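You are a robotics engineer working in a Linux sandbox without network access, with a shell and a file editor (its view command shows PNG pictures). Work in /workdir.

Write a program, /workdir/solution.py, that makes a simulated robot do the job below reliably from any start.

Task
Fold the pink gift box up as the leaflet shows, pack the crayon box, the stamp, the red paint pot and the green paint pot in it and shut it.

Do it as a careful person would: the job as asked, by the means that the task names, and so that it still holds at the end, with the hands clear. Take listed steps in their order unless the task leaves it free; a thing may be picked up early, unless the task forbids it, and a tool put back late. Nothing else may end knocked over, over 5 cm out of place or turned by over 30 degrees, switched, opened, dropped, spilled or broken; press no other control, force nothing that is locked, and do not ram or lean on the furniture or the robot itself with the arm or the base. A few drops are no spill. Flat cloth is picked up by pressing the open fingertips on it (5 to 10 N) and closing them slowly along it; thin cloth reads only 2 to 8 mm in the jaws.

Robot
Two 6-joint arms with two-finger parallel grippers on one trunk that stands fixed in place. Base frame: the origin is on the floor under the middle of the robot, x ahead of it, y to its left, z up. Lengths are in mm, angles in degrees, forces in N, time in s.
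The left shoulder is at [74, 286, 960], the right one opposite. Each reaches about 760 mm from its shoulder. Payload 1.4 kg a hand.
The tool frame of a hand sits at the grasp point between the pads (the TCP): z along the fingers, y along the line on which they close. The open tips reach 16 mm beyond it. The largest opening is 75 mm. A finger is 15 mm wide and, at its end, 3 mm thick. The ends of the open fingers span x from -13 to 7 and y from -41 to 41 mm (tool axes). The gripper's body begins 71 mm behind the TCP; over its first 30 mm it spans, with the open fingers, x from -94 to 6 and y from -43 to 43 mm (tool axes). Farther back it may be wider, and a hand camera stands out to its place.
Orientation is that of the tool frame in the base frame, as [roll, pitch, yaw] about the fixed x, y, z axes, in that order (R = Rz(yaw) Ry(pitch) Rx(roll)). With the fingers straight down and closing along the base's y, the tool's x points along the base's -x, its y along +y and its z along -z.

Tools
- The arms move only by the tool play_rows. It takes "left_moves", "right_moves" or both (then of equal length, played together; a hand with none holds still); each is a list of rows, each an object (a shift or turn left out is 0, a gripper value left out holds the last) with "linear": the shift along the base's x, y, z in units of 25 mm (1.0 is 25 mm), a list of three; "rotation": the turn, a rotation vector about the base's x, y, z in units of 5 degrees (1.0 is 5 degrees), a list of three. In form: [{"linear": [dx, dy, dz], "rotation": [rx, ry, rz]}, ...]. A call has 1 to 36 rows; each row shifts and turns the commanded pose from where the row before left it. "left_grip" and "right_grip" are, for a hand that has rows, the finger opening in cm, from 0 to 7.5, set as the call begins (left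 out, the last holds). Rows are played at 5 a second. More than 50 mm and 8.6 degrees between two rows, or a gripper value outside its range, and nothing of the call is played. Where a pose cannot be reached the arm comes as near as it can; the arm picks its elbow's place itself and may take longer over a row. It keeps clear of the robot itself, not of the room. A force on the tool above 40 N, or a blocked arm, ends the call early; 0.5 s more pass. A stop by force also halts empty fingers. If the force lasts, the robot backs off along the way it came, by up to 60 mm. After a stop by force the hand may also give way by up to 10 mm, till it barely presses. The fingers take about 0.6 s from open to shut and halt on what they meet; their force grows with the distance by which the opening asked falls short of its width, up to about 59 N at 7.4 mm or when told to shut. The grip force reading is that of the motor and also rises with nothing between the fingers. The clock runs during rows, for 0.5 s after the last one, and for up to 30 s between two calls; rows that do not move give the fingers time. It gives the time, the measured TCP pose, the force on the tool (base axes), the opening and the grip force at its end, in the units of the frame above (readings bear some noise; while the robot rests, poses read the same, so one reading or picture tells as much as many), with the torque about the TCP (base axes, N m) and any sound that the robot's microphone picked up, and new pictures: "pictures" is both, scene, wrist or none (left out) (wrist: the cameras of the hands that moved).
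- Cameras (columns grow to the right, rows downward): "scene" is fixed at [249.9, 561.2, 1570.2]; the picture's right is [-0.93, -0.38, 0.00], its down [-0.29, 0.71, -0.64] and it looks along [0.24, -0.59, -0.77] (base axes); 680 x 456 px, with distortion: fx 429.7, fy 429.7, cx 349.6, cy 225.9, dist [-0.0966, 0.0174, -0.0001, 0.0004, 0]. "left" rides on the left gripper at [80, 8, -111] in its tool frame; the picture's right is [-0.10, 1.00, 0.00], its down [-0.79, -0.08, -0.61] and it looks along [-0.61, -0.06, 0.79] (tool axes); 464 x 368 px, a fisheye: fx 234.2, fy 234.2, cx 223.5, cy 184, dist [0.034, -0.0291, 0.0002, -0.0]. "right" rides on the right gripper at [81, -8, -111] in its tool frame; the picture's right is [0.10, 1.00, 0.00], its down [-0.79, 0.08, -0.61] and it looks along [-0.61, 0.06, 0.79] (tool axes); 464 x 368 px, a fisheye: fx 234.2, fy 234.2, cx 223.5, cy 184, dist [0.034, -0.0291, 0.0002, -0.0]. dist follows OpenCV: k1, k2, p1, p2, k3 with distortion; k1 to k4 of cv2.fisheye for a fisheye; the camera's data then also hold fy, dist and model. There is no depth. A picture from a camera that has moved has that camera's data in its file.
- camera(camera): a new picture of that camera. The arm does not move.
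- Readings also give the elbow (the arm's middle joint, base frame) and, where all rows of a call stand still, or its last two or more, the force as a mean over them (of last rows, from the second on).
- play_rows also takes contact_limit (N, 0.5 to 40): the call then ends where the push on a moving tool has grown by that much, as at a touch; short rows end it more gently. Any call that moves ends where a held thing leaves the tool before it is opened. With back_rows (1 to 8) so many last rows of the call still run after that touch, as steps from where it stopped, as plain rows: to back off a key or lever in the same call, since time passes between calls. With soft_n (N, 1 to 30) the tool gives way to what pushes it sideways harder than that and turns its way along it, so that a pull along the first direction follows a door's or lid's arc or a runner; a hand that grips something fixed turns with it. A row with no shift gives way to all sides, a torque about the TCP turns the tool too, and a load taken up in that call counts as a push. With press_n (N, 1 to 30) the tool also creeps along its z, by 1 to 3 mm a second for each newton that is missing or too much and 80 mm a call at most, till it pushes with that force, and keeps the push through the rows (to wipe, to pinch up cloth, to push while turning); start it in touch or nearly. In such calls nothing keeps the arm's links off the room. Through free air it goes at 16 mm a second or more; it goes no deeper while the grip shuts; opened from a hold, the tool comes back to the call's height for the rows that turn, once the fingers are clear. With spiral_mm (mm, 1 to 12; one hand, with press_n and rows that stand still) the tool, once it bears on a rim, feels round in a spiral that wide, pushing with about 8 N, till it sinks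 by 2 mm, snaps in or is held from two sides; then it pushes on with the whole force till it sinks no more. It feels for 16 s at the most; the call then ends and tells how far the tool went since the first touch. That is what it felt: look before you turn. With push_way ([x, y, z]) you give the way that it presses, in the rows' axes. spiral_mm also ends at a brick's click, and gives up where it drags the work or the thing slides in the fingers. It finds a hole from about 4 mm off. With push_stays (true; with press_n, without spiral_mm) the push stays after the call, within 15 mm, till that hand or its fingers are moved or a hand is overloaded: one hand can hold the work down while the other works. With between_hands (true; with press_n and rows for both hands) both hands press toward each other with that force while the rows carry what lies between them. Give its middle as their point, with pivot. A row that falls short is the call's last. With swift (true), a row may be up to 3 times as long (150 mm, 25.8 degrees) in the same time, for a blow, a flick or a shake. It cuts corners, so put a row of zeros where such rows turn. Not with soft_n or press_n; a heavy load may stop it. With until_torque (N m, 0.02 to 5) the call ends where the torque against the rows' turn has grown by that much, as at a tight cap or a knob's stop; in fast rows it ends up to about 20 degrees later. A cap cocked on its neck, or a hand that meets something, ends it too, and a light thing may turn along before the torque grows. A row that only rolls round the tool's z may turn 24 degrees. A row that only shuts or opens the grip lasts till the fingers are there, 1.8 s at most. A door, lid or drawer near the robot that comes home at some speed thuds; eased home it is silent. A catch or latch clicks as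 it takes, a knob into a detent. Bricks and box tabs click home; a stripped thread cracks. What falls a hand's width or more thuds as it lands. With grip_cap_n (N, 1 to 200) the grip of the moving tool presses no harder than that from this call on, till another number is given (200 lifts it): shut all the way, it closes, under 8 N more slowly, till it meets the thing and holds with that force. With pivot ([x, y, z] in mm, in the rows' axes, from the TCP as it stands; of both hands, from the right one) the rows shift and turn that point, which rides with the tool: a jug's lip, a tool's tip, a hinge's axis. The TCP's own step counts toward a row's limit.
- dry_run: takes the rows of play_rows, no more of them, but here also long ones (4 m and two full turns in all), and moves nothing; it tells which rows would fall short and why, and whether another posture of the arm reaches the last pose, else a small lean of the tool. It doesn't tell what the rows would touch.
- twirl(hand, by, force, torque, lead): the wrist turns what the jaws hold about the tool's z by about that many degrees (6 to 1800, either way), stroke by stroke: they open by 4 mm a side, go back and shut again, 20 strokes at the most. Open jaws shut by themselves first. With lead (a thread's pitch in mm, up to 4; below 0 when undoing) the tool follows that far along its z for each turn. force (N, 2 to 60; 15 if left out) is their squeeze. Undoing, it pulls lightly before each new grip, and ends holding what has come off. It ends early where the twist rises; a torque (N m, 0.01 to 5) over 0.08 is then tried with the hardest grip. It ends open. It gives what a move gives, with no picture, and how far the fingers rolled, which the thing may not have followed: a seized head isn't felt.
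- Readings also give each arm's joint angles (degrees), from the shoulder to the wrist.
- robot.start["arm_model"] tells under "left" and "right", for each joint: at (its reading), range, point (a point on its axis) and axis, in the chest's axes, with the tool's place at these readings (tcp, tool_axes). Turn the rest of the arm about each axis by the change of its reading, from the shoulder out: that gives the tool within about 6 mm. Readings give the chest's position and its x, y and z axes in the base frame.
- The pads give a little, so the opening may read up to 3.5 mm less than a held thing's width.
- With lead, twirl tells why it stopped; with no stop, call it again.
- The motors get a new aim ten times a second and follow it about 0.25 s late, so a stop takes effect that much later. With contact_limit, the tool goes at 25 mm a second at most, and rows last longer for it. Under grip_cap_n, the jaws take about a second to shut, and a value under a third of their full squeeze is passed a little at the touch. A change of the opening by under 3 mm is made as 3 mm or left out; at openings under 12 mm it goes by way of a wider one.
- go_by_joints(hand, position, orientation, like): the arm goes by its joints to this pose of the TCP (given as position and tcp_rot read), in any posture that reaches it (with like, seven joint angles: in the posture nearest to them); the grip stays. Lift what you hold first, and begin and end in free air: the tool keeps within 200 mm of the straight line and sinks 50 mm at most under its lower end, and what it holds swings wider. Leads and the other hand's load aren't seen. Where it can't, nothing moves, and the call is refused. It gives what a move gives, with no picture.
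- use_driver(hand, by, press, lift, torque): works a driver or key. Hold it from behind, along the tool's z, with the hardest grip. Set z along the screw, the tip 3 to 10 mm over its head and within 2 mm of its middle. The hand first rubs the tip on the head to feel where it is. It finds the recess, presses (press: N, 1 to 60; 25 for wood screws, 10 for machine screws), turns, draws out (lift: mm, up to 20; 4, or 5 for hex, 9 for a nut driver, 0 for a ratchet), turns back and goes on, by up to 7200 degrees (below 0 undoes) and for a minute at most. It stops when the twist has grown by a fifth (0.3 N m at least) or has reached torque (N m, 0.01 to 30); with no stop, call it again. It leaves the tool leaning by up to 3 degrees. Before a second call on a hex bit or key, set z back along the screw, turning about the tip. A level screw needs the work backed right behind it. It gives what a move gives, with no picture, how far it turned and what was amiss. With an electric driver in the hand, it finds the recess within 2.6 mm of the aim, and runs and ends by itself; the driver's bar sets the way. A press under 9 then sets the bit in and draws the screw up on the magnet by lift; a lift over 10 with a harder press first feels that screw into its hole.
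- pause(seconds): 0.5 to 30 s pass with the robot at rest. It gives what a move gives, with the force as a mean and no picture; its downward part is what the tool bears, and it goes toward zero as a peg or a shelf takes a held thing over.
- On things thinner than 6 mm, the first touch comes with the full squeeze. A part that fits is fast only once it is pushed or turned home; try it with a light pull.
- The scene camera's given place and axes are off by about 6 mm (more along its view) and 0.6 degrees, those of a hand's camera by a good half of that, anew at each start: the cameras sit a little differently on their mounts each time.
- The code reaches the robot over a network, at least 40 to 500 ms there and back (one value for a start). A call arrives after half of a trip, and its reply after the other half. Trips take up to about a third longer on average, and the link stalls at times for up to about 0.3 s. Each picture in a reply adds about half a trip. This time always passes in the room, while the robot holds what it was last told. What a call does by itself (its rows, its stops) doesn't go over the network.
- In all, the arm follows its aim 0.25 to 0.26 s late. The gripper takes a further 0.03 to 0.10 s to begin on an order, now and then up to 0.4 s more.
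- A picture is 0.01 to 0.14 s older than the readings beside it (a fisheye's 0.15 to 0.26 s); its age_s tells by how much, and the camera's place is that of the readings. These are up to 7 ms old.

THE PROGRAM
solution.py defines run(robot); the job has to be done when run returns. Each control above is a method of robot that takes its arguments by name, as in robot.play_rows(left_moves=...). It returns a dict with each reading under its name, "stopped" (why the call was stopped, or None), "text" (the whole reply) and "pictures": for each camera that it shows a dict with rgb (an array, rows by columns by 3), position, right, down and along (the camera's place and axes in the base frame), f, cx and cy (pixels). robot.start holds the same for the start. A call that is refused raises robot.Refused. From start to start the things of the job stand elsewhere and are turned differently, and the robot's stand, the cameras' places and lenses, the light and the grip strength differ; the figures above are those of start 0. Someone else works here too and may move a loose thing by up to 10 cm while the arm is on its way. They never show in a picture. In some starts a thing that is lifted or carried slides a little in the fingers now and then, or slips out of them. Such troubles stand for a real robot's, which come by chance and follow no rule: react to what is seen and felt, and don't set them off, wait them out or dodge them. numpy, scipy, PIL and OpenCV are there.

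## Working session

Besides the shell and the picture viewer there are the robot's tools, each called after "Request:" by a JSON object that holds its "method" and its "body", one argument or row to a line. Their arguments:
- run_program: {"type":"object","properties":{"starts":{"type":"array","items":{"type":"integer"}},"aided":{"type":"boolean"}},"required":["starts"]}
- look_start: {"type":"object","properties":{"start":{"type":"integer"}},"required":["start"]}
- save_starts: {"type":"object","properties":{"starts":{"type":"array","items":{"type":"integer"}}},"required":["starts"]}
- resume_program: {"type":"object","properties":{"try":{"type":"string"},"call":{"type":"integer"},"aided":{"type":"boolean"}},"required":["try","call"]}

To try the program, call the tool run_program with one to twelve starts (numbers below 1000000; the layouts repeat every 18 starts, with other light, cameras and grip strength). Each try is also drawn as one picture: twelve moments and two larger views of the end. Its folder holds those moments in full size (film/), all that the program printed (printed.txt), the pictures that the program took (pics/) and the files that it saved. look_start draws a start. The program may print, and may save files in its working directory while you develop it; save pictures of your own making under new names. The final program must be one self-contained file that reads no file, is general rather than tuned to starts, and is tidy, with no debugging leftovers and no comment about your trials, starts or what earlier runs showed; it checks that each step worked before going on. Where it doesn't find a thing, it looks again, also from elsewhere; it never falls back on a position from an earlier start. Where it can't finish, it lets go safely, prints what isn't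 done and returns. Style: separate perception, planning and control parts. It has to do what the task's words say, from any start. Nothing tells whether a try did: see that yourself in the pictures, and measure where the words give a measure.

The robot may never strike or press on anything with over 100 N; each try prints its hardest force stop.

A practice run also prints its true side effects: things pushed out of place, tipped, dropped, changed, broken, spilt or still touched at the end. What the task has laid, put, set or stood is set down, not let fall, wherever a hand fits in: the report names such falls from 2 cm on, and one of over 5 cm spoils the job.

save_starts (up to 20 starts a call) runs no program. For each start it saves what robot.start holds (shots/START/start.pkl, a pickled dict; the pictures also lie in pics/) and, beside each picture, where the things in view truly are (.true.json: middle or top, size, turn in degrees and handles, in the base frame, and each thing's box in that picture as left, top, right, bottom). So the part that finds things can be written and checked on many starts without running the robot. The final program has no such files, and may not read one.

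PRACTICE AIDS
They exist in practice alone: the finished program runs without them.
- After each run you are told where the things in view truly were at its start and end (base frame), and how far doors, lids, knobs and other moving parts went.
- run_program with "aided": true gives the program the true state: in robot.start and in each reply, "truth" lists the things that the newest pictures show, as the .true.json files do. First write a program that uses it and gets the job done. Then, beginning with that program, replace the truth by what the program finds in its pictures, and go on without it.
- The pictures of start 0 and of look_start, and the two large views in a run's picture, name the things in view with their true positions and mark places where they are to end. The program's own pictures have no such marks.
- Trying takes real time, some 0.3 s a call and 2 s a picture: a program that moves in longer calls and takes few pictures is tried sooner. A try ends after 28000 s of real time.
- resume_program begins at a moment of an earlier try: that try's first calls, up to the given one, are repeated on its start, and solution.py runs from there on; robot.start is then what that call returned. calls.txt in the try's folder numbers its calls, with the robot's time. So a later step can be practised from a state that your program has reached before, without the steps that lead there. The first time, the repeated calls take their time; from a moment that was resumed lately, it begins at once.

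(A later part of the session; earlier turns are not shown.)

Request:
{"method": "run_program", "body": {
  "starts": [0,3,9,10,14,17],
  "aided": true
}}

```text
start 0: the program ran to its end; ended at 504 s after 397 calls; force stops 0; side effects: none; picture: runs/073_start0/film.png
truly, at the start (base frame, mm): pink gift box middle [468.0, 160.0, 741.0], turned 159.0 degrees; crayon box middle [592.0, -303.0, 757.0], turned -87.0 degrees; pink gift box inside top [468.0, 158.0, 743.0], turned 159.0 degrees; stamp middle [427.0, -302.0, 758.0], turned -96.0 degrees; red paint pot middle [510.0, -264.0, 763.0], turned -110.0 degrees; green paint pot middle [510.0, -340.0, 763.0], turned -70.0 degrees; pink gift box right lid wing middle [305.0, 13.0, 741.0], turned to 0.0 degrees (shut 90.0, open 0.0); pink gift box right back ear middle [331.0, 107.0, 741.0], turned to 0.0 degrees (shut 90.0, open 0.0); pink gift box lid middle [398.0, -21.0, 741.0], turned to 0.0 degrees (shut 90.0, open 0.0); pink gift box back wall middle [432.0, 67.0, 741.0], turned to -0.0 degrees (shut 90.0, open 0.0); pink gift box lid flap middle [366.0, -104.0, 741.0], turned to 0.0 degrees (shut 90.0, open 0.0); pink gift box right side middle [367.0, 199.0, 741.0], turned to 0.0 degrees (shut 90.0, open 0.0); pink gift box left lid wing middle [490.0, -59.0, 741.0], turned to 0.0 degrees (shut 90.0, open 0.0); pink gift box left back ear middle [534.0, 28.0, 741.0], turned to 0.0 degrees (shut 90.0, open 0.0); pink gift box right front ear middle [404.0, 294.0, 741.0], turned to -0.0 degrees (shut 90.0, open 0.0); pink gift box left side middle [570.0, 120.0, 741.0], turned to 0.0 degrees (shut 90.0, open 0.0)
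truly, at the end (base frame, mm): pink gift box middle [366.0, 128.0, 742.0], turned -1.0 degrees; crayon box middle [592.0, -303.0, 757.0], turned -87.0 degrees; pink gift box inside top [366.0, 130.0, 743.0], turned -1.0 degrees; stamp middle [427.0, -302.0, 758.0], turned -96.0 degrees; red paint pot middle [510.0, -264.0, 763.0], turned -110.0 degrees; green paint pot middle [510.0, -340.0, 763.0], turned -70.0 degrees; pink gift box inner wall middle [364.0, 31.0, 805.0], turned to 1.0 degrees (shut 90.0, open 0.0); pink gift box wall top middle [364.0, 25.0, 781.0], turned to 50.2 degrees (shut 90.0, open 0.0); pink gift box front wall middle [364.0, 38.0, 760.0], turned to 52.6 degrees (shut 90.0, open 0.0); pink gift box right front ear middle [431.0, 50.0, 771.0], turned to 83.2 degrees (shut 90.0, open 0.0); pink gift box left front ear middle [299.0, 51.0, 771.0], turned to 81.3 degrees (shut 90.0, open 0.0); pink gift box lid middle [368.0, 321.0, 742.0], turned to -0.0 degrees (shut 90.0, open 0.0); pink gift box left lid wing middle [286.0, 325.0, 759.0], turned to 87.5 degrees (shut 90.0, open 0.0); pink gift box left side middle [273.0, 129.0, 763.0], turned to 74.8 degrees (shut 90.0, open 0.0); pink gift box right side middle [459.0, 127.0, 763.0], turned to 72.5 degrees (shut 90.0, open 0.0); pink gift box right lid wing middle [452.0, 323.0, 759.0], turned to 84.9 degrees (shut 90.0, open 0.0)
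truly, parts that move: pink gift box right lid wing turns from 90 (shut) to 0 (open) degrees: 0 at the start, 0 to 167.8 on the way, 84.9 at the end; pink gift box right back ear turns from 90 (shut) to 0 (open) degrees: 0 at the start, -6.9 to 0 on the way, -0.1 at the end; pink gift box lid turns from 90 (shut) to 0 (open) degrees: 0 at the start, 0 to 0.1 on the way, -0 at the end; pink gift box back wall turns from 90 (shut) to 0 (open) degrees: -0 at the start, -0.1 to 0.3 on the way, 0 at the end; pink gift box lid flap turns from 90 (shut) to 0 (open) degrees: 0 at the start, 0 to 91.2 on the way, 43.4 at the end; pink gift box right side turns from 90 (shut) to 0 (open) degrees: 0 at the start, 0 to 138.4 on the way, 72.5 at the end; pink gift box left lid wing turns from 90 (shut) to 0 (open) degrees: 0 at the start, 0 to 170.4 on the way, 87.5 at the end; pink gift box left back ear turns from 90 (shut) to 0 (open) degrees: 0 at the start, -13.3 to 1.2 on the way, 1.1 at the end
TROUBLE the front wall could not be rolled over
calls 397 t 503.5 real 1099 cpu 14

start 3: the program ran to its end; ended at 443 s after 295 calls; force stops 0; side effects: none; picture: runs/073_start3/film.png
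truly, at the start (base frame, mm): pink gift box middle [393.0, 248.0, 741.0], turned -153.0 degrees; crayon box middle [533.0, -165.0, 757.0], turned -59.0 degrees; pink gift box inside top [394.0, 246.0, 743.0], turned -153.0 degrees; stamp middle [386.0, -241.0, 758.0], turned -68.0 degrees; red paint pot middle [442.0, -169.0, 763.0], turned -82.0 degrees; green paint pot middle [478.0, -237.0, 763.0], turned -42.0 degrees; pink gift box right back ear middle [341.0, 110.0, 741.0], turned to 0.0 degrees (shut 90.0, open 0.0); pink gift box right side middle [296.0, 198.0, 741.0], turned to 0.0 degrees (shut 90.0, open 0.0); goods board middle [457.0, -204.0, 744.0], turned -62.0 degrees; pink gift box right lid wing middle [395.0, 28.0, 741.0], turned to 0.0 degrees (shut 90.0, open 0.0); pink gift box back wall middle [439.0, 160.0, 741.0], turned to -0.0 degrees (shut 90.0, open 0.0); pink gift box right front ear middle [250.0, 289.0, 741.0], turned to -0.0 degrees (shut 90.0, open 0.0); pink gift box lid middle [482.0, 76.0, 741.0], turned to 0.0 degrees (shut 90.0, open 0.0); pink gift box front wall middle [348.0, 336.0, 741.0], turned to -0.0 degrees (shut 90.0, open 0.0); pink gift box lid flap middle [522.0, -4.0, 741.0], turned to 0.0 degrees (shut 90.0, open 0.0); pink gift box wall top middle [336.0, 359.0, 741.0], turned to -0.0 degrees (shut 90.0, open 0.0)
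truly, at the end (base frame, mm): pink gift box middle [431.0, 116.0, 742.0], turned 2.0 degrees; crayon box middle [533.0, -165.0, 757.0], turned -59.0 degrees; pink gift box inside top [431.0, 118.0, 743.0], turned 2.0 degrees; stamp middle [386.0, -241.0, 758.0], turned -68.0 degrees; pink gift box left side middle [339.0, 113.0, 764.0], turned to 77.7 degrees (shut 90.0, open 0.0); pink gift box left front ear middle [370.0, 36.0, 770.0], turned to 81.3 degrees (shut 90.0, open 0.0); pink gift box inner wall middle [433.0, 31.0, 793.0], turned to 61.1 degrees (shut 90.0, open 0.0); pink gift box wall top middle [434.0, 11.0, 780.0], turned to 41.5 degrees (shut 90.0, open 0.0); pink gift box back wall middle [427.0, 215.0, 742.0], turned to -0.0 degrees (shut 90.0, open 0.0); pink gift box front wall middle [434.0, 25.0, 759.0], turned to 51.1 degrees (shut 90.0, open 0.0); pink gift box left back ear middle [335.0, 212.0, 763.0], turned to -2.8 degrees (shut 90.0, open 0.0); pink gift box right back ear middle [520.0, 218.0, 763.0], turned to -2.4 degrees (shut 90.0, open 0.0); pink gift box right side middle [522.0, 119.0, 764.0], turned to 77.1 degrees (shut 90.0, open 0.0); pink gift box right front ear middle [497.0, 41.0, 770.0], turned to 82.6 degrees (shut 90.0, open 0.0); pink gift box lid middle [424.0, 309.0, 741.0], turned to 0.0 degrees (shut 90.0, open 0.0); pink gift box left lid wing middle [342.0, 309.0, 759.0], turned to 89.0 degrees (shut 90.0, open 0.0)
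truly, parts that move: pink gift box right back ear turns from 90 (shut) to 0 (open) degrees: 0 at the start, -16.1 to 0 on the way, -2.4 at the end; pink gift box right side turns from 90 (shut) to 0 (open) degrees: 0 at the start, 0 to 144 on the way, 77.1 at the end; pink gift box right lid wing turns from 90 (shut) to 0 (open) degrees: 0 at the start, 0 to 167.4 on the way, 87.4 at the end; pink gift box back wall turns from 90 (shut) to 0 (open) degrees: -0 at the start, -0.1 to 0.2 on the way, -0 at the end; pink gift box right front ear turns from 90 (shut) to 0 (open) degrees: -0 at the start, -16 to 160.4 on the way, 82.6 at the end; pink gift box lid turns from 90 (shut) to 0 (open) degrees: 0 at the start, -0.1 to 0.1 on the way, 0 at the end; pink gift box front wall turns from 90 (shut) to 0 (open) degrees: -0 at the start, -0 to 90.6 on the way, 51.1 at the end; pink gift box lid flap turns from 90 (shut) to 0 (open) degrees: 0 at the start, 0 to 87.9 on the way, 42.4 at the end
TROUBLE the left hand was halted (out of reach)
calls 295 t 442.8 real 916 cpu 12

start 9: the program ran to its end; ended at 501 s after 385 calls; force stops 0; side effects: none; picture: runs/073_start9/film.png
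truly, at the start (base frame, mm): pink gift box middle [484.0, 127.0, 741.0], turned 172.0 degrees; crayon box middle [339.0, -297.0, 757.0], turned 91.0 degrees; pink gift box inside top [484.0, 125.0, 743.0], turned 172.0 degrees; stamp middle [504.0, -302.0, 758.0], turned 82.0 degrees; red paint pot middle [420.0, -338.0, 763.0], turned 68.0 degrees; green paint pot middle [423.0, -262.0, 763.0], turned 108.0 degrees; pink gift box right back ear middle [362.0, 45.0, 741.0], turned to 0.0 degrees (shut 90.0, open 0.0); pink gift box right side middle [376.0, 142.0, 741.0], turned to 0.0 degrees (shut 90.0, open 0.0); goods board middle [424.0, -300.0, 744.0], turned 88.0 degrees; pink gift box right lid wing middle [358.0, -53.0, 741.0], turned to 0.0 degrees (shut 90.0, open 0.0); pink gift box lid flap middle [443.0, -153.0, 741.0], turned to 0.0 degrees (shut 90.0, open 0.0); pink gift box back wall middle [470.0, 29.0, 741.0], turned to -0.0 degrees (shut 90.0, open 0.0); pink gift box right front ear middle [391.0, 243.0, 741.0], turned to -0.0 degrees (shut 90.0, open 0.0); pink gift box lid middle [456.0, -64.0, 741.0], turned to 0.0 degrees (shut 90.0, open 0.0); pink gift box front wall middle [498.0, 225.0, 741.0], turned to -0.0 degrees (shut 90.0, open 0.0); pink gift box left lid wing middle [554.0, -81.0, 741.0], turned to 0.0 degrees (shut 90.0, open 0.0)
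truly, at the end (base frame, mm): pink gift box middle [385.0, 164.0, 742.0], turned 7.0 degrees; crayon box middle [339.0, -297.0, 757.0], turned 91.0 degrees; pink gift box inside top [385.0, 166.0, 743.0], turned 7.0 degrees; pink gift box inner wall middle [401.0, 28.0, 776.0], turned to 2.0 degrees (shut 90.0, open 0.0); pink gift box wall top middle [399.0, 43.0, 756.0], turned to 36.7 degrees (shut 90.0, open 0.0); pink gift box right front ear middle [459.0, 96.0, 771.0], turned to 83.5 degrees (shut 90.0, open 0.0); pink gift box front wall middle [396.0, 66.0, 747.0], turned to 15.0 degrees (shut 90.0, open 0.0); pink gift box left front ear middle [328.0, 79.0, 771.0], turned to 80.6 degrees (shut 90.0, open 0.0); pink gift box back wall middle [373.0, 263.0, 742.0], turned to -0.1 degrees (shut 90.0, open 0.0); pink gift box right side middle [477.0, 175.0, 763.0], turned to 73.9 degrees (shut 90.0, open 0.0); pink gift box lid middle [362.0, 356.0, 741.0], turned to 0.1 degrees (shut 90.0, open 0.0); pink gift box right back ear middle [465.0, 273.0, 763.0], turned to 0.2 degrees (shut 90.0, open 0.0); pink gift box right lid wing middle [444.0, 369.0, 759.0], turned to 86.9 degrees (shut 90.0, open 0.0); pink gift box left back ear middle [281.0, 251.0, 763.0], turned to 0.9 degrees (shut 90.0, open 0.0); pink gift box left lid wing middle [280.0, 349.0, 759.0], turned to 87.9 degrees (shut 90.0, open 0.0); pink gift box left side middle [292.0, 153.0, 763.0], turned to 73.4 degrees (shut 90.0, open 0.0)
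truly, parts that move: pink gift box right back ear turns from 90 (shut) to 0 (open) degrees: 0 at the start, -8.9 to 0.3 on the way, 0.2 at the end; pink gift box right side turns from 90 (shut) to 0 (open) degrees: 0 at the start, 0 to 139.5 on the way, 73.9 at the end; pink gift box right lid wing turns from 90 (shut) to 0 (open) degrees: 0 at the start, 0 to 169.5 on the way, 86.9 at the end; pink gift box lid flap turns from 90 (shut) to 0 (open) degrees: 0 at the start, 0 to 91.1 on the way, 43.2 at the end; pink gift box back wall turns from 90 (shut) to 0 (open) degrees: -0 at the start, -1.1 to 0.5 on the way, -0.1 at the end; pink gift box right front ear turns from 90 (shut) to 0 (open) degrees: -0 at the start, -8.9 to 161.9 on the way, 83.5 at the end; pink gift box lid turns from 90 (shut) to 0 (open) degrees: 0 at the start, -0.3 to 0.3 on the way, 0.1 at the end; pink gift box front wall turns from 90 (shut) to 0 (open) degrees: -0 at the start, -0.1 to 90.8 on the way, 15 at the end
TROUBLE the tabs did not click
calls 385 t 501.4 real 1051 cpu 16

start 10: the program ran to its end; ended at 428 s after 293 calls; force stops 0; side effects: none; picture: runs/073_start10/film.png
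truly, at the start (base frame, mm): pink gift box middle [440.0, 271.0, 741.0], turned -161.0 degrees; crayon box middle [512.0, -181.0, 757.0], turned -102.0 degrees; pink gift box inside top [440.0, 269.0, 743.0], turned -161.0 degrees; stamp middle [353.0, -140.0, 758.0], turned -111.0 degrees; red paint pot middle [443.0, -124.0, 763.0], turned -125.0 degrees; green paint pot middle [423.0, -197.0, 763.0], turned -85.0 degrees; pink gift box right back ear middle [368.0, 143.0, 741.0], turned to 0.0 degrees (shut 90.0, open 0.0); pink gift box right side middle [336.0, 236.0, 741.0], turned to 0.0 degrees (shut 90.0, open 0.0); pink gift box right lid wing middle [408.0, 54.0, 741.0], turned to 0.0 degrees (shut 90.0, open 0.0); pink gift box right front ear middle [304.0, 333.0, 741.0], turned to -0.0 degrees (shut 90.0, open 0.0); pink gift box back wall middle [471.0, 177.0, 741.0], turned to -0.0 degrees (shut 90.0, open 0.0); goods board middle [430.0, -160.0, 744.0], turned -105.0 degrees; pink gift box lid middle [501.0, 88.0, 741.0], turned to 0.0 degrees (shut 90.0, open 0.0); pink gift box front wall middle [408.0, 365.0, 741.0], turned to -0.0 degrees (shut 90.0, open 0.0); pink gift box wall top middle [400.0, 390.0, 741.0], turned to -0.0 degrees (shut 90.0, open 0.0); pink gift box inner wall middle [392.0, 414.0, 741.0], turned to 0.0 degrees (shut 90.0, open 0.0)
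truly, at the end (base frame, mm): pink gift box middle [404.0, 120.0, 742.0], turned 3.0 degrees; crayon box middle [512.0, -181.0, 757.0], turned -101.0 degrees; pink gift box inside top [404.0, 121.0, 743.0], turned 3.0 degrees; stamp middle [353.0, -140.0, 758.0], turned -110.0 degrees; red paint pot middle [442.0, -124.0, 763.0], turned -124.0 degrees; green paint pot middle [423.0, -198.0, 763.0], turned -84.0 degrees; pink gift box inner wall middle [408.0, 34.0, 794.0], turned to 59.5 degrees (shut 90.0, open 0.0); pink gift box left front ear middle [344.0, 40.0, 769.0], turned to 82.2 degrees (shut 90.0, open 0.0); pink gift box wall top middle [409.0, 15.0, 780.0], turned to 39.4 degrees (shut 90.0, open 0.0); pink gift box left side middle [313.0, 115.0, 764.0], turned to 78.3 degrees (shut 90.0, open 0.0); pink gift box front wall middle [408.0, 29.0, 759.0], turned to 51.1 degrees (shut 90.0, open 0.0); pink gift box right front ear middle [472.0, 46.0, 771.0], turned to 82.9 degrees (shut 90.0, open 0.0); pink gift box back wall middle [399.0, 219.0, 742.0], turned to -0.0 degrees (shut 90.0, open 0.0); pink gift box left back ear middle [306.0, 214.0, 763.0], turned to -4.6 degrees (shut 90.0, open 0.0); pink gift box right side middle [496.0, 124.0, 763.0], turned to 75.2 degrees (shut 90.0, open 0.0); pink gift box right back ear middle [491.0, 223.0, 763.0], turned to 0.9 degrees (shut 90.0, open 0.0)
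truly, parts that move: pink gift box right back ear turns from 90 (shut) to 0 (open) degrees: 0 at the start, -12.9 to 1 on the way, 0.9 at the end; pink gift box right side turns from 90 (shut) to 0 (open) degrees: 0 at the start, 0 to 141.9 on the way, 75.2 at the end; pink gift box right lid wing turns from 90 (shut) to 0 (open) degrees: 0 at the start, 0 to 168.8 on the way, 87.4 at the end; pink gift box right front ear turns from 90 (shut) to 0 (open) degrees: -0 at the start, -12.9 to 163.2 on the way, 82.9 at the end; pink gift box back wall turns from 90 (shut) to 0 (open) degrees: -0 at the start, -0.1 to 0.5 on the way, -0 at the end; pink gift box lid turns from 90 (shut) to 0 (open) degrees: 0 at the start, 0 to 0.1 on the way, 0 at the end; pink gift box front wall turns from 90 (shut) to 0 (open) degrees: -0 at the start, -0 to 90.6 on the way, 51.1 at the end; pink gift box wall top turns from 90 (shut) to 0 (open) degrees: -0 at the start, -0 to 70.8 on the way, 39.4 at the end
TROUBLE the left hand was halted (out of reach)
calls 293 t 427.5 real 877 cpu 12

start 14: the program ran to its end; ended at 607 s after 379 calls; force stops 1, the hardest at 40 N; side effects: none; picture: runs/073_start14/film.png
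truly, at the start (base frame, mm): pink gift box middle [497.0, 198.0, 741.0], turned -160.0 degrees; crayon box middle [599.0, -242.0, 757.0], turned -93.0 degrees; pink gift box inside top [498.0, 196.0, 743.0], turned -160.0 degrees; stamp middle [435.0, -224.0, 758.0], turned -102.0 degrees; red paint pot middle [521.0, -195.0, 763.0], turned -116.0 degrees; green paint pot middle [513.0, -271.0, 763.0], turned -76.0 degrees; pink gift box right back ear middle [428.0, 68.0, 741.0], turned to 0.0 degrees (shut 90.0, open 0.0); pink gift box right side middle [394.0, 161.0, 741.0], turned to 0.0 degrees (shut 90.0, open 0.0); pink gift box right lid wing middle [470.0, -20.0, 741.0], turned to 0.0 degrees (shut 90.0, open 0.0); pink gift box right front ear middle [360.0, 257.0, 741.0], turned to -0.0 degrees (shut 90.0, open 0.0); pink gift box back wall middle [530.0, 104.0, 741.0], turned to -0.0 degrees (shut 90.0, open 0.0); pink gift box lid middle [562.0, 16.0, 741.0], turned to 0.0 degrees (shut 90.0, open 0.0); pink gift box front wall middle [464.0, 291.0, 741.0], turned to -0.0 degrees (shut 90.0, open 0.0); pink gift box wall top middle [455.0, 316.0, 741.0], turned to -0.0 degrees (shut 90.0, open 0.0); pink gift box inner wall middle [446.0, 340.0, 741.0], turned to 0.0 degrees (shut 90.0, open 0.0); pink gift box lid flap middle [592.0, -68.0, 741.0], turned to 0.0 degrees (shut 90.0, open 0.0)
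truly, at the end (base frame, mm): pink gift box middle [329.0, 134.0, 742.0], turned 1.0 degrees; crayon box middle [599.0, -242.0, 757.0], turned -93.0 degrees; pink gift box inside top [329.0, 136.0, 743.0], turned 1.0 degrees; stamp middle [435.0, -224.0, 758.0], turned -102.0 degrees; red paint pot middle [521.0, -195.0, 763.0], turned -116.0 degrees; pink gift box wall top middle [331.0, 61.0, 787.0], turned to 88.6 degrees (shut 90.0, open 0.0); pink gift box inner wall middle [331.0, 65.0, 765.0], turned to 90.5 degrees (shut 90.0, open 0.0); pink gift box front wall middle [331.0, 57.0, 764.0], turned to 89.3 degrees (shut 90.0, open 0.0); pink gift box right front ear middle [389.0, 62.0, 764.0], turned to 89.6 degrees (shut 90.0, open 0.0); pink gift box right side middle [416.0, 136.0, 764.0], turned to 89.1 degrees (shut 90.0, open 0.0); pink gift box left side middle [242.0, 132.0, 764.0], turned to 89.1 degrees (shut 90.0, open 0.0); pink gift box right back ear middle [413.0, 235.0, 764.0], turned to 0.7 degrees (shut 90.0, open 0.0); pink gift box right lid wing middle [407.0, 332.0, 759.0], turned to 87.1 degrees (shut 90.0, open 0.0); pink gift box back wall middle [327.0, 234.0, 742.0], turned to -0.0 degrees (shut 90.0, open 0.0); pink gift box left back ear middle [240.0, 231.0, 764.0], turned to 1.0 degrees (shut 90.0, open 0.0); pink gift box lid middle [325.0, 328.0, 741.0], turned to 0.0 degrees (shut 90.0, open 0.0)
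truly, parts that move: pink gift box right back ear turns from 90 (shut) to 0 (open) degrees: 0 at the start, -10.1 to 0.7 on the way, 0.7 at the end; pink gift box right side turns from 90 (shut) to 0 (open) degrees: 0 at the start, 0 to 139.5 on the way, 89.1 at the end; pink gift box right lid wing turns from 90 (shut) to 0 (open) degrees: 0 at the start, 0 to 167 on the way, 87.1 at the end; pink gift box right front ear turns from 90 (shut) to 0 (open) degrees: -0 at the start, -10.1 to 161.4 on the way, 89.6 at the end; pink gift box back wall turns from 90 (shut) to 0 (open) degrees: -0 at the start, -0.1 to 1 on the way, -0 at the end; pink gift box lid turns from 90 (shut) to 0 (open) degrees: 0 at the start, 0 to 0.1 on the way, 0 at the end; pink gift box front wall turns from 90 (shut) to 0 (open) degrees: -0 at the start, -0 to 91.1 on the way, 89.3 at the end; pink gift box wall top turns from 90 (shut) to 0 (open) degrees: -0 at the start, -0 to 97.7 on the way, 88.6 at the end
TROUBLE the tabs did not click
calls 379 t 606.7 real 1254 cpu 16

start 17: the program ran to its end; ended at 36 s after 21 calls; force stops 0; side effects: gift box is still touched; picture: runs/073_start17/film.png
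truly, at the start (base frame, mm): pink gift box middle [356.0, 318.0, 741.0], turned 180.0 degrees; crayon box middle [461.0, -144.0, 757.0], turned -88.0 degrees; pink gift box inside top [356.0, 317.0, 743.0], turned 180.0 degrees; stamp middle [296.0, -142.0, 758.0], turned -97.0 degrees; red paint pot middle [379.0, -105.0, 763.0], turned -111.0 degrees; green paint pot middle [378.0, -181.0, 763.0], turned -71.0 degrees; pink gift box back wall middle [356.0, 219.0, 741.0], turned to -0.0 degrees (shut 90.0, open 0.0); pink gift box lid middle [356.0, 125.0, 741.0], turned to 0.0 degrees (shut 90.0, open 0.0); goods board middle [376.0, -143.0, 744.0], turned -91.0 degrees; pink gift box right back ear middle [247.0, 220.0, 741.0], turned to 0.0 degrees (shut 90.0, open 0.0); pink gift box right lid wing middle [257.0, 122.0, 741.0], turned to 0.0 degrees (shut 90.0, open 0.0); pink gift box lid flap middle [356.0, 36.0, 741.0], turned to 0.0 degrees (shut 90.0, open 0.0); pink gift box left back ear middle [465.0, 220.0, 741.0], turned to 0.0 degrees (shut 90.0, open 0.0); pink gift box left lid wing middle [455.0, 122.0, 741.0], turned to 0.0 degrees (shut 90.0, open 0.0); pink gift box right side middle [247.0, 318.0, 741.0], turned to 0.0 degrees (shut 90.0, open 0.0); pink gift box left side middle [466.0, 318.0, 741.0], turned to 0.0 degrees (shut 90.0, open 0.0)
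truly, at the end (base frame, mm): pink gift box middle [345.0, 322.0, 741.0], turned -180.0 degrees; crayon box middle [461.0, -144.0, 757.0], turned -88.0 degrees; pink gift box inside top [345.0, 320.0, 743.0], turned -180.0 degrees; stamp middle [296.0, -142.0, 758.0], turned -97.0 degrees; red paint pot middle [379.0, -105.0, 763.0], turned -111.0 degrees; green paint pot middle [378.0, -181.0, 763.0], turned -71.0 degrees; pink gift box right side middle [236.0, 321.0, 742.0], turned to 0.0 degrees (shut 90.0, open 0.0); pink gift box right front ear middle [236.0, 423.0, 742.0], turned to 0.0 degrees (shut 90.0, open 0.0); pink gift box right back ear middle [237.0, 223.0, 742.0], turned to 0.0 degrees (shut 90.0, open 0.0); pink gift box front wall middle [345.0, 421.0, 742.0], turned to 0.0 degrees (shut 90.0, open 0.0); pink gift box back wall middle [346.0, 223.0, 741.0], turned to 0.0 degrees (shut 90.0, open 0.0); pink gift box wall top middle [345.0, 447.0, 742.0], turned to 0.0 degrees (shut 90.0, open 0.0); pink gift box inner wall middle [344.0, 473.0, 742.0], turned to 0.0 degrees (shut 90.0, open 0.0); pink gift box right lid wing middle [248.0, 125.0, 742.0], turned to 0.0 degrees (shut 90.0, open 0.0); pink gift box left side middle [455.0, 323.0, 742.0], turned to 0.0 degrees (shut 90.0, open 0.0); pink gift box lid middle [347.0, 129.0, 741.0], turned to -0.0 degrees (shut 90.0, open 0.0)
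truly, parts that move: pink gift box back wall turns from 90 (shut) to 0 (open) degrees: -0 at the start, -0 to -0 on the way, 0 at the end; pink gift box lid turns from 90 (shut) to 0 (open) degrees: 0 at the start, 0 to 0 on the way, -0 at the end; pink gift box right back ear turns from 90 (shut) to 0 (open) degrees: 0 at the start, 0 to 0 on the way, 0 at the end; pink gift box right lid wing turns from 90 (shut) to 0 (open) degrees: 0 at the start, 0 to 0 on the way, 0 at the end; pink gift box lid flap turns from 90 (shut) to 0 (open) degrees: 0 at the start, 0 to 0 on the way, 0 at the end; pink gift box left back ear turns from 90 (shut) to 0 (open) degrees: 0 at the start, 0 to 0 on the way, 0 at the end; pink gift box left lid wing turns from 90 (shut) to 0 (open) degrees: 0 at the start, 0 to 0 on the way, 0 at the end; pink gift box right side turns from 90 (shut) to 0 (open) degrees: 0 at the start, 0 to 0 on the way, 0 at the end
TROUBLE the left hand was halted (out of reach)
calls 21 t 35.5 real 59 cpu 3
```

```bash
cd /workdir; tail -8 runs/073_start17/log.txt | cut -c1-220; for s in 0 14; do echo "#### $s"; sed -n '/== fold_front/,$p' runs/073_start$s/log.txt | grep -v '   f ' | cut -c1-150; done
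```

```text
== fold_sides_and_wings call 12 t 21.0
 see7 t26 l ok 114/127 [ 3.4  2.4 -0.1] 
   >> 17 left hand out of reach, approached as far as the arm can: row 1 (row 1: the arm would meet the robot's body; short by 9.0 mm and 2.0 degrees)
   >> 19 left hand out of reach, approached as far as the arm can: row 1 (row 1: the arm would meet the robot's body; short by 13.0 mm and 0.0 degrees)
 see8 t34 l ok 60/71 [ 1.5  3.1 -0.2] s- 1/0 
   >> 21 left hand out of reach, approached as far as the arm can: row 1 (row 1: the arm would meet the robot's body; short by 16.0 mm and 2.0 degrees)
TROUBLE the left hand was halted (out of reach)
calls 21 t 35.5 real 59 cpu 3
#### 0
== fold_front_ears call 211 t 285.4
 see38 t293 r ok 171/175 [-3.6  8.5  1. ] 
 see39 t296 r ok 203/210 [-5.9  6.6  0.5] 
 see40 t300 r ok 102/103 [-5.7  6.2  0.6] 
 see41 t303 r ok 167/187 [-6.1  5.8  0.6] 
 see42 t308 l ok 89/92 [-5.8  5.7  0.9] 
 see43 t318 l ok 78/81 [-6.7  6.   0.7] top 2/3 
 see44 t320 l ok 199/208 [-6.   6.6  0.7] 
 see45 t326 r ok 154/174 [-5.9  4.4  0.4] 
 see46 t336 r ok 166/175 [-5.9  3.3  0.1] fe- 84/83 
 see47 t338 r ok 173/198 [-6.9  4.5  0.8] 
 see48 t349 r ok 164/177 [-4.9  4.1  0.2] fe+ 83/81 
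 see49 t352 r ok 174/183 [-4.5  5.9  0.2] 
 see50 t362 r ok 149/157 [-4.9  5.6  0.3] front 33/32 
 TRUE51 fold_front_ears [ 365.  124. -181.] z 742.0 front=32 top=6 inner=1 fe-=83 fe+=81
== roll_front_wall call 266 t 364.2
 see52 t368 l ok 99/107 [-6.2  5.   0.3] 
 see53 t373 r ok 122/151 [-4.6  6.   0.3] fe+ 83/87 
 see54 t416 r ok 148/184 [-7.9  7.1  0.8] front 54/52 top 42/51 inner 9/1 fe+ 91/81 
 see55 t420 l ok 95/110 [-6.5  5.8  0.4] top 43/51 inner 9/1 fe+ 91/81 
 see56 t425 r ok 141/153 [-6.3  3.8  0.4] top 43/51 inner 9/1 
 see57 t452 r ok 144/162 [-7.2  7.3  0.9] front 24/52 top 55/31 inner 20/-0 s- 76/72 fe+ 91/81 
 see58 t455 l ok 75/111 [-6.6  6.4  0.4] front 24/52 top 55/31 inner 20/-0 s- 76/72 fe+ 91/81 
 see59 t461 r ok 129/158 [-6.3 12.9  0.3] front 33/52 top 49/31 inner 18/-0 fe+ 92/87 
 see60 t504 r ok 150/166 [-9.1  7.4  0.8] front 54/53 top 44/50 inner -3/1 s- 77/72 fe+ 93/81 
TROUBLE the front wall could not be rolled over
calls 397 t 503.5 real 1099 cpu 14
#### 14
== fold_front_ears call 202 t 319.3
 see35 t328 r ok 160/181 [ 6.9  2.7 -0.2] 
 see36 t332 r ok 212/219 [ 5.3  0.4 -0.5] 
 see37 t336 r ok 103/105 [ 6.1  1.4 -0.3] 
 see38 t340 r ok 155/180 [ 5.8  0.5 -0.2] 
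 see39 t346 l ok 96/99 [ 5.4  0.3 -0.1] 
 see40 t358 l ok 89/91 [ 4.6 -0.  -0.2] top 4/4 
 see41 t361 l ok 195/206 [ 5.2  0.2 -0.1] 
 see42 t368 r ok 99/118 [ 4.   0.  -0.5] 
 see43 t381 r ok 148/178 [ 5.6 -1.2 -0.8] fe- 84/84 
 see44 t384 r ok 166/197 [ 5.2  0.1 -0.3] 
 see45 t397 r ok 138/183 [ 5.7  0.6 -0.7] fe+ 84/83 
 see46 t401 r ok 131/171 [ 6.7  0.2 -0.8] 
 see47 t412 r ok 112/143 [ 6.6  0.4 -0.8] front 33/32 
 TRUE48 fold_front_ears [ 362.  130. -180.] z 742.0 front=32 top=7 inner=2 fe-=84 fe+=83
== roll_front_wall call 257 t 415.3
 see49 t419 l ok 107/115 [ 5.6  0.3 -0.8] 
 see50 t426 r ok 91/143 [ 7.2  2.3 -0.9] 
   >> 282 stopped in row 1 (right hand): the held thing left the tool; the commanded pose is now the measured one
 see51 t467 r ok 160/188 [-0.3  1.6 -0.5] front 91/90 top 1/78 inner 0/101 fe- 85/90 
 see52 t471 l ok 52/108 [ 4.7  1.7 -0.5] top 1/78 inner -0/101 fe- 85/90 
 see53 t479 r NO 48/130 [37.7 -2.3  0.5] top 1/78 inner -0/101 fe- 85/90 
   >> 307 heard: click, click
   >> 321 stopped in row 1 (right hand): the force on the tool passed its limit at 40 N (the readings are from after the stop); the commanded pose is 
 see54 t519 r ok 105/128 [7.8 0.5 0.1] front 88/89 top 82/82 inner 97/97 ?['top', 'inner']
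 see55 t522 r ok 47/72 [ 7.6  0.5 -0.1] top 2/82 inner 96/97 
 see56 t526 l ok 71/124 [ 4.7  6.  -0.5] top 2/82 
 see57 t534 r NO 39/88 [31.7  1.   2.5] top 2/82 
 see58 t570 r ok 116/135 [6.3 0.4 0.4] front 91/89 top 82/82 inner 97/97 fe- 84/90 fe+ 85/90 ?['top', 'inner']
 see59 t574 r ok 48/54 [ 6.8 -0.3  0.3] top 82/82 inner 97/97 fe- 84/90 fe+ 85/90 ?['top', 'inner']
 see60 t580 r ok 102/115 [ 6.2 -0.4  0.3] top 82/82 inner 97/97 fe- 84/90 fe+ 85/90 ?['top', 'inner']
 TRUE61 roll_front_wall [ 329.  134. -179.] z 742.0 front=89 top=82 inner=97 s-=89 s+=89 fe-=90 w-=87
== lock_front_wall call 364 t 580.0
 see62 t584 r ok 42/87 [ 6.8 -1.1 -0. ] fe- 84/90 
 see63 t592 r NO 31/73 [ 6.8 -1.1 -0. ] top 82/88 inner 97/91 fe- 84/90 
 see64 t600 r NO 23/67 [ 6.8 -1.1 -0. ] top 82/88 inner 97/91 fe- 84/90 
TROUBLE the tabs did not click
calls 379 t 606.7 real 1254 cpu 16
```

```bash
cd /workdir; for s in 3 10 9 14 0; do echo "#### $s"; sed -n '/TRUE.* fold_front/,$p' runs/073_start$s/log.txt | cut -c1-130 | awk '/see.* r /{n++} n<2 || !/   f /' | head -$([ $s = 0 ] && echo 38 || echo 42) | sed 's/  */ /g'; done
```

```text
#### 3
 TRUE50 fold_front_ears [ 367. 133. -180.] z 742.0 front=31 top=8 inner=3 s+=76 fe-=83 fe+=81
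== roll_front_wall call 259 t 387.8
 see51 t391 l ok 92/105 [-5.2 -1.2 -0.4] 
 see52 t398 r ok 88/111 [-6.3 -0.5 -0.4] fe+ 83/89 
 f 3 [-2. 68. 78.] lag [ 2. 6. -4.] F [-3. -0.6] gap 46 gf 0
 f 5 [-1. 59. 75.] lag [ 1. 2. -2.] F [-4.9 -3.9] gap 46 gf 0
 f 7 [-1. 54. 70.] lag [ 1. -0. -1.] F [-4.3 -5.9] gap 46 gf 0
 f 9 [-1. 48. 60.] lag [ 1. -1. 2.] F [-2.8 -6.9] gap 46 gf 1
 f 11 [-1. 46. 52.] lag [ 1. -4. 2.] F [-1.5 -8.1] gap 37 gf 1
 f 13 [-0. 46. 44.] lag [ 0. -5. -0.] F [ -1.8 -10. ] gap 37 gf 1
 f 16 [ 4. 42. 25.] lag [-4. 0. 11.] F [-0.3 -6.9] gap 37 gf 1
 f 18 [ 4. 46. 22.] lag [-4. 3. 4.] F [ 0.5 -3.2] gap 31 gf 1
 f 19 [ 1. 52. 23.] lag [-1. 3. -3.] F [ 0.7 -1.3] gap 25 gf 4
 >> 278 stopped in row 1 (right hand): the held thing left the tool; the commanded pose is now the measured one
 f 20 [-2. 57. 22.] lag [ 2. 2. -4.] F [ 0.7 -0.8] gap 22 gf 2
 f 21 [-1. 61. 22.] lag [ 1. 2. -5.] F [ 0.7 -0.6] gap 18 gf 3
 >> 281 stopped in row 1 (right hand): the held thing left the tool; the commanded pose is now the measured one
 see53 t430 r NO 126/200 [-69.3 16.5 -2.4] front 89/51 top 82/42 inner 97/61 s+ 86/78 fe+ 86/81 ?['front', 'top', 'inner']
 see54 t433 r NO 49/93 [-69.3 16.5 -2.4] front 89/51 top 82/42 inner 97/61 s+ 86/78 fe+ 86/81 ?['front', 'top', 'inner']
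 see55 t440 r ok 92/131 [-20.6 11.5 -1.9] front 31/51 top 77/42 inner 106/61 s+ 87/78 fe+ 86/81 
 >> 295 left hand out of reach, approached as far as the arm can: row 10 (row 10: the arm would meet the other arm; short by 9.0
TROUBLE the left hand was halted (out of reach)
calls 295 t 442.8 real 916 cpu 12
#### 10
 TRUE51 fold_front_ears [ 356. 131. -181.] z 742.0 front=31 top=3 inner=10 fe-=83 fe+=82
== roll_front_wall call 263 t 384.7
 see52 t388 l ok 109/117 [3. 3. 0.7] top 10/3 inner 1/10 
 see53 t394 r ok 114/172 [2.9 5. 0.7] top 10/3 inner 1/10 fe+ 83/88 
 f 3 [-1. 65. 81.] lag [ 1. 8. -7.] F [-2.9 -1.2] gap 46 gf 0
 f 6 [-1. 55. 76.] lag [ 1. 6. -3.] F [-4. -4.1] gap 46 gf 0
 f 8 [-1. 48. 66.] lag [ 1. 2. -0.] F [-2. -6.2] gap 46 gf 0
 f 10 [-1. 47. 58.] lag [ 1. -3. 0.] F [-1. -7.8] gap 38 gf 1
 f 13 [-3. 47. 46.] lag [ 3. -6. 3.] F [ 0.1 -8.6] gap 38 gf 1
 f 16 [ 1. 47. 30.] lag [-1. -4. 6.] F [ 0. -8.2] gap 38 gf 2
 f 18 [ 1. 46. 25.] lag [-1. 3. 1.] F [ 0.5 -5.2] gap 32 gf 1
 f 19 [ 0. 52. 22.] lag [-0. 3. -2.] F [ 0.8 -3.1] gap 26 gf 1
 f 20 [ 0. 56. 22.] lag [-0. 3. -3.] F [ 1. -2.4] gap 23 gf 1
 f 21 [-1. 59. 22.] lag [ 1. 3. -4.] F [ 1.2 -2. ] gap 20 gf 4
 >> 283 stopped in row 1 (right hand): the held thing left the tool; the commanded pose is now the measured one
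 see54 t424 r ok 136/215 [-1.4 14.5 0. ] front 25/51 top 81/39 inner 110/60 s+ 87/78 fe- 89/83 fe+ 89/82 
 >> 293 left hand out of reach, approached as far as the arm can: row 12 (row 12: the arm would meet the other arm; short by 9.0
TROUBLE the left hand was halted (out of reach)
calls 293 t 427.5 real 877 cpu 12
#### 9
 TRUE52 fold_front_ears [ 369. 136. -181.] z 742.0 front=31 top=7 inner=2 fe-=83 fe+=81
== roll_front_wall call 278 t 374.9
 see53 t378 l ok 107/117 [-9.7 0.9 0.6] 
 see54 t384 r ok 137/159 [-10.4 2. 0.5] 
 f 3 [-2. 67. 78.] lag [ 2. 6. -4.] F [-2.8 -0.6] gap 46 gf 0
 f 6 [-2. 58. 74.] lag [ 2. 4. -2.] F [-4.2 -3.4] gap 46 gf 0
 f 8 [-2. 51. 67.] lag [ 2. -1. -2.] F [-3.2 -6.3] gap 46 gf 0
 f 10 [-2. 49. 57.] lag [ 2. -5. 2.] F [-2.4 -7.8] gap 38 gf 0
 f 12 [-2. 47. 49.] lag [ 2. -5. 0.] F [-1.7 -9.4] gap 38 gf 1
 f 13 [-2. 45. 43.] lag [ 2. -3. -3.] F [ -2.8 -11.8] gap 35 gf 0
 f 13 [-1. 45. 43.] lag [ 1. -2. -6.] F [ -4. -13.3] gap 35 gf 0
 f 13 [-1. 44. 43.] lag [ 1. -2. -6.] F [ -5.1 -15.1] gap 35 gf 0
 f 14 [-1. 44. 42.] lag [ 1. -1. -6.] F [ -6. -16.9] gap 35 gf 0
 f 14 [-1. 44. 42.] lag [ 1. 0. -10.] F [ -6.5 -17.8] gap 35 gf 0
 f 14 [-1. 44. 42.] lag [ 1. 0. -9.] F [ -6.3 -17.9] gap 35 gf 0
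 f 14 [-1. 44. 42.] lag [ 1. 0. -9.] F [ -6.1 -18. ] gap 35 gf 0
 f 14 [-1. 44. 42.] lag [ 1. 0. -9.] F [ -5.9 -18.1] gap 35 gf 0
 f 14 [-1. 44. 41.] lag [ 1. -0. -9.] F [ -5.8 -18.2] gap 35 gf 0
 f 14 [-1. 44. 41.] lag [ 1. -0. -9.] F [ -5.7 -18.2] gap 35 gf 0
 f 14 [-1. 44. 42.] lag [ 1. 0. -9.] F [ -5.6 -18.3] gap 35 gf 0
 f 14 [-1. 44. 41.] lag [ 1. -0. -9.] F [ -5.6 -18.3] gap 35 gf 0
 f 14 [-1. 44. 41.] lag [ 1. -0. -9.] F [ -5.5 -18.3] gap 35 gf 0
 f 14 [-1. 44. 41.] lag [ 1. -0. -9.] F [ -5.5 -18.3] gap 35 gf 0
 f 14 [-1. 44. 41.] lag [ 1. -0. -9.] F [ -5.5 -18.3] gap 35 gf 0
 f 14 [-1. 44. 41.] lag [ 1. -0. -9.] F [ -5.5 -18.3] gap 35 gf 0
 f 14 [-1. 44. 41.] lag [ 1. -0. -9.] F [ -5.4 -18.4] gap 35 gf 0
 f 14 [-1. 44. 41.] lag [ 1. -0. -9.] F [ -5.4 -18.4] gap 35 gf 0
 f 14 [-1. 44. 41.] lag [ 1. -0. -9.] F [ -5.4 -18.4] gap 35 gf 0
 f 14 [-1. 44. 41.] lag [ 1. -0. -9.] F [ -5.4 -18.4] gap 35 gf 0
 f 14 [-1. 44. 41.] lag [ 1. -0. -9.] F [ -5.4 -18.4] gap 35 gf 0
 f 14 [-1. 44. 41.] lag [ 1. -0. -9.] F [ -5.4 -18.4] gap 35 gf 0
 f 14 [-1. 44. 41.] lag [ 1. -0. -9.] F [ -5.4 -18.4] gap 35 gf 0
 f 14 [-1. 44. 41.] lag [ 1. -0. -8.] F [ -5.4 -18.4] gap 35 gf 0
 f 14 [-1. 44. 41.] lag [ 1. -0. -8.] F [ -5.4 -18.4] gap 35 gf 0
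 f 14 [-1. 44. 41.] lag [ 1. -0. -8.] F [ -5.4 -18.4] gap 35 gf 0
 f 14 [-1. 44. 41.] lag [ 1. -0. -8.] F [ -5.4 -18.4] gap 35 gf 0
 f 14 [-1. 44. 41.] lag [ 1. -0. -8.] F [ -5.4 -18.4] gap 35 gf 0
 f 14 [-1. 44. 41.] lag [ 1. -0. -8.] F [ -5.4 -18.4] gap 35 gf 0
 see55 t427 r ok 154/172 [-10.7 4. 0.9] front 54/52 top 40/51 inner 21/11 fe+ 92/81 
 see56 t431 l ok 105/118 [-11. 1.3 0.2] top 40/51 inner 21/11 fe+ 92/81 
 see57 t437 r NO 45/80 [-39. -28.7 -14.8] top 40/51 inner 21/11 s+ 89/68 fe+ 92/80 
 see58 t471 r NO 81/201 [-39. -28.7 -13.8] front 89/49 top 82/41 inner 97/2 s+ 86/68 fe+ 86/72 ?['front', 'top', 'inner']
#### 14
 TRUE48 fold_front_ears [ 362. 130. -180.] z 742.0 front=32 top=7 inner=2 fe-=84 fe+=83
== roll_front_wall call 257 t 415.3
 see49 t419 l ok 107/115 [ 5.6 0.3 -0.8] 
 see50 t426 r ok 91/143 [ 7.2 2.3 -0.9] 
 f 3 [-1. 68. 77.] lag [ 1. 6. -3.] F [-2.9 -0.4] gap 46 gf 0
 f 5 [-1. 60. 73.] lag [ 1. 2. -0.] F [-4.6 -3.3] gap 46 gf 0
 f 6 [-1. 56. 70.] lag [ 1. -2. -1.] F [-4.5 -5.6] gap 46 gf 0
 f 8 [-1. 51. 64.] lag [ 1. -1. 2.] F [-3.6 -5.8] gap 46 gf 0
 f 10 [-1. 50. 55.] lag [ 1. -6. 3.] F [-2.8 -7. ] gap 38 gf 0
 f 13 [-1. 49. 45.] lag [ 1. -7. 5.] F [-1.9 -7.6] gap 38 gf 0
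 f 14 [-0. 46. 41.] lag [ 0. -3. -5.] F [ -3. -10.1] gap 35 gf 0
 f 14 [-0. 43. 40.] lag [ 0. 1. -7.] F [ -3.6 -11.2] gap 35 gf 0
 f 14 [-0. 43. 40.] lag [ 0. 1. -7.] F [ -4.2 -13. ] gap 35 gf 0
 f 14 [-0. 43. 39.] lag [ 0. 1. -7.] F [ -4.8 -14.6] gap 35 gf 0
 f 15 [ 0. 42. 38.] lag [-0. 2. -6.] F [ -5.1 -16. ] gap 35 gf 0
 f 15 [-0. 42. 37.] lag [ 0. 4. -8.] F [ -5.4 -16.9] gap 35 gf 0
 f 15 [-0. 42. 36.] lag [ 0. 4. -7.] F [ -5.2 -17.6] gap 35 gf 0
 f 15 [-0. 42. 35.] lag [ 0. 3. -6.] F [ -4.8 -17.7] gap 35 gf 1
 f 16 [-0. 43. 33.] lag [ 0. 3. -4.] F [ -4.5 -17.8] gap 34 gf 9
 >> 282 stopped in row 1 (right hand): the held thing left the tool; the commanded pose is now the measured one
 f 19 [ 4. 47. 2.] lag [-4. 2. 23.] F [ -2.1 -10.2] gap 31 gf 3
 f 21 [ 3. 53. 4.] lag [-3. 6. 15.] F [-0.3 -2.2] gap 25 gf 17
 see51 t467 r ok 160/188 [-0.3 1.6 -0.5] front 91/90 top 1/78 inner 0/101 fe- 85/90 
 see52 t471 l ok 52/108 [ 4.7 1.7 -0.5] top 1/78 inner -0/101 fe- 85/90 
 see53 t479 r NO 48/130 [37.7 -2.3 0.5] top 1/78 inner -0/101 fe- 85/90 
 >> 307 heard: click, click
 >> 321 stopped in row 1 (right hand): the force on the tool passed its limit at 40 N (the readings are from after the stop); th
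 see54 t519 r ok 105/128 [7.8 0.5 0.1] front 88/89 top 82/82 inner 97/97 ?['top', 'inner']
 see55 t522 r ok 47/72 [ 7.6 0.5 -0.1] top 2/82 inner 96/97 
 see56 t526 l ok 71/124 [ 4.7 6. -0.5] top 2/82 
 see57 t534 r NO 39/88 [31.7 1. 2.5] top 2/82 
 see58 t570 r ok 116/135 [6.3 0.4 0.4] front 91/89 top 82/82 inner 97/97 fe- 84/90 fe+ 85/90 ?['top', 'inner']
 see59 t574 r ok 48/54 [ 6.8 -0.3 0.3] top 82/82 inner 97/97 fe- 84/90 fe+ 85/90 ?['top', 'inner']
 see60 t580 r ok 102/115 [ 6.2 -0.4 0.3] top 82/82 inner 97/97 fe- 84/90 fe+ 85/90 ?['top', 'inner']
 TRUE61 roll_front_wall [ 329. 134. -179.] z 742.0 front=89 top=82 inner=97 s-=89 s+=89 fe-=90 w-=87
== lock_front_wall call 364 t 580.0
 see62 t584 r ok 42/87 [ 6.8 -1.1 -0. ] fe- 84/90 
 see63 t592 r NO 31/73 [ 6.8 -1.1 -0. ] top 82/88 inner 97/91 fe- 84/90 
 see64 t600 r NO 23/67 [ 6.8 -1.1 -0. ] top 82/88 inner 97/91 fe- 84/90 
TROUBLE the tabs did not click
calls 379 t 606.7 real 1254 cpu 16
#### 0
 TRUE51 fold_front_ears [ 365. 124. -181.] z 742.0 front=32 top=6 inner=1 fe-=83 fe+=81
== roll_front_wall call 266 t 364.2
 see52 t368 l ok 99/107 [-6.2 5. 0.3] 
 see53 t373 r ok 122/151 [-4.6 6. 0.3] fe+ 83/87 
 f 3 [-2. 68. 77.] lag [ 2. 5. -3.] F [-3. -0.5] gap 46 gf 0
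 f 5 [-2. 60. 74.] lag [ 2. 1. -1.] F [-5. -3.6] gap 46 gf 0
 f 7 [-2. 54. 68.] lag [ 2. -0. 0.] F [-4.1 -5.2] gap 46 gf 0
 f 9 [-2. 49. 60.] lag [ 2. -2. 2.] F [-2.7 -6.2] gap 46 gf 0
 f 11 [-2. 47. 53.] lag [ 2. -4. 0.] F [-1.8 -7.7] gap 37 gf 1
 f 13 [-1. 46. 43.] lag [ 1. -5. 1.] F [-1.8 -9.3] gap 37 gf 1
 f 14 [-1. 45. 42.] lag [ 1. -3. -6.] F [ -3.1 -11.3] gap 37 gf 0
 f 14 [-2. 44. 43.] lag [ 2. 0. -10.] F [ -4.2 -13.3] gap 34 gf 0
 f 14 [-1. 44. 42.] lag [ 1. 0. -9.] F [ -5.1 -15.7] gap 34 gf 0
 f 14 [-1. 43. 42.] lag [ 1. 1. -9.] F [ -6. -18.] gap 34 gf 0
 f 14 [-1. 43. 41.] lag [ 1. 1. -9.] F [ -5.8 -18.1] gap 34 gf 0
 f 14 [-1. 43. 41.] lag [ 1. 1. -9.] F [ -5.6 -18.2] gap 34 gf 0
 f 14 [-1. 43. 41.] lag [ 1. 1. -9.] F [ -5.5 -18.3] gap 34 gf 0
 f 14 [-2. 43. 41.] lag [ 2. 1. -9.] F [ -5.4 -18.4] gap 34 gf 0
 f 14 [-2. 43. 41.] lag [ 2. 1. -9.] F [ -5.3 -18.4] gap 34 gf 0
 f 14 [-2. 43. 41.] lag [ 2. 1. -9.] F [ -5.2 -18.4] gap 34 gf 0
 f 14 [-2. 43. 41.] lag [ 2. 1. -9.] F [ -5.2 -18.5] gap 34 gf 0
 f 14 [-2. 43. 41.] lag [ 2. 1. -8.] F [ -5.1 -18.5] gap 34 gf 0
 f 14 [-2. 43. 41.] lag [ 2. 1. -8.] F [ -5.1 -18.5] gap 34 gf 0
 f 14 [-2. 43. 41.] lag [ 2. 1. -8.] F [ -5. -18.5] gap 34 gf 0
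 f 14 [-2. 43. 41.] lag [ 2. 1. -8.] F [ -5. -18.5] gap 34 gf 0
 f 14 [-2. 43. 41.] lag [ 2. 1. -8.] F [ -5. -18.5] gap 34 gf 0
 f 14 [-2. 43. 41.] lag [ 2. 1. -8.] F [ -5. -18.5] gap 34 gf 0
 f 14 [-2. 43. 41.] lag [ 2. 1. -8.] F [ -4.9 -18.6] gap 34 gf 0
 f 14 [-2. 43. 41.] lag [ 2. 1. -8.] F [ -4.9 -18.6] gap 34 gf 0
 f 14 [-2. 43. 41.] lag [ 2. 1. -8.] F [ -4.9 -18.6] gap 34 gf 0
 f 14 [-2. 43. 41.] lag [ 2. 1. -8.] F [ -4.9 -18.6] gap 34 gf 0
 f 14 [-2. 43. 41.] lag [ 2. 1. -8.] F [ -4.9 -18.6] gap 34 gf 0
 f 14 [-2. 43. 41.] lag [ 2. 1. -8.] F [ -4.9 -18.6] gap 34 gf 0
 f 14 [-2. 43. 41.] lag [ 2. 1. -8.] F [ -4.9 -18.6] gap 34 gf 0
 f 14 [-2. 43. 41.] lag [ 2. 1. -8.] F [ -4.8 -18.6] gap 34 gf 0
 f 14 [-2. 43. 41.] lag [ 2. 1. -8.] F [ -4.8 -18.6] gap 34 gf 0
 f 14 [-2. 43. 41.] lag [ 2. 1. -8.] F [ -4.8 -18.6] gap 34 gf 0
 f 14 [-2. 43. 41.] lag [ 2. 1. -8.] F [ -4.8 -18.6] gap 34 gf 0
```

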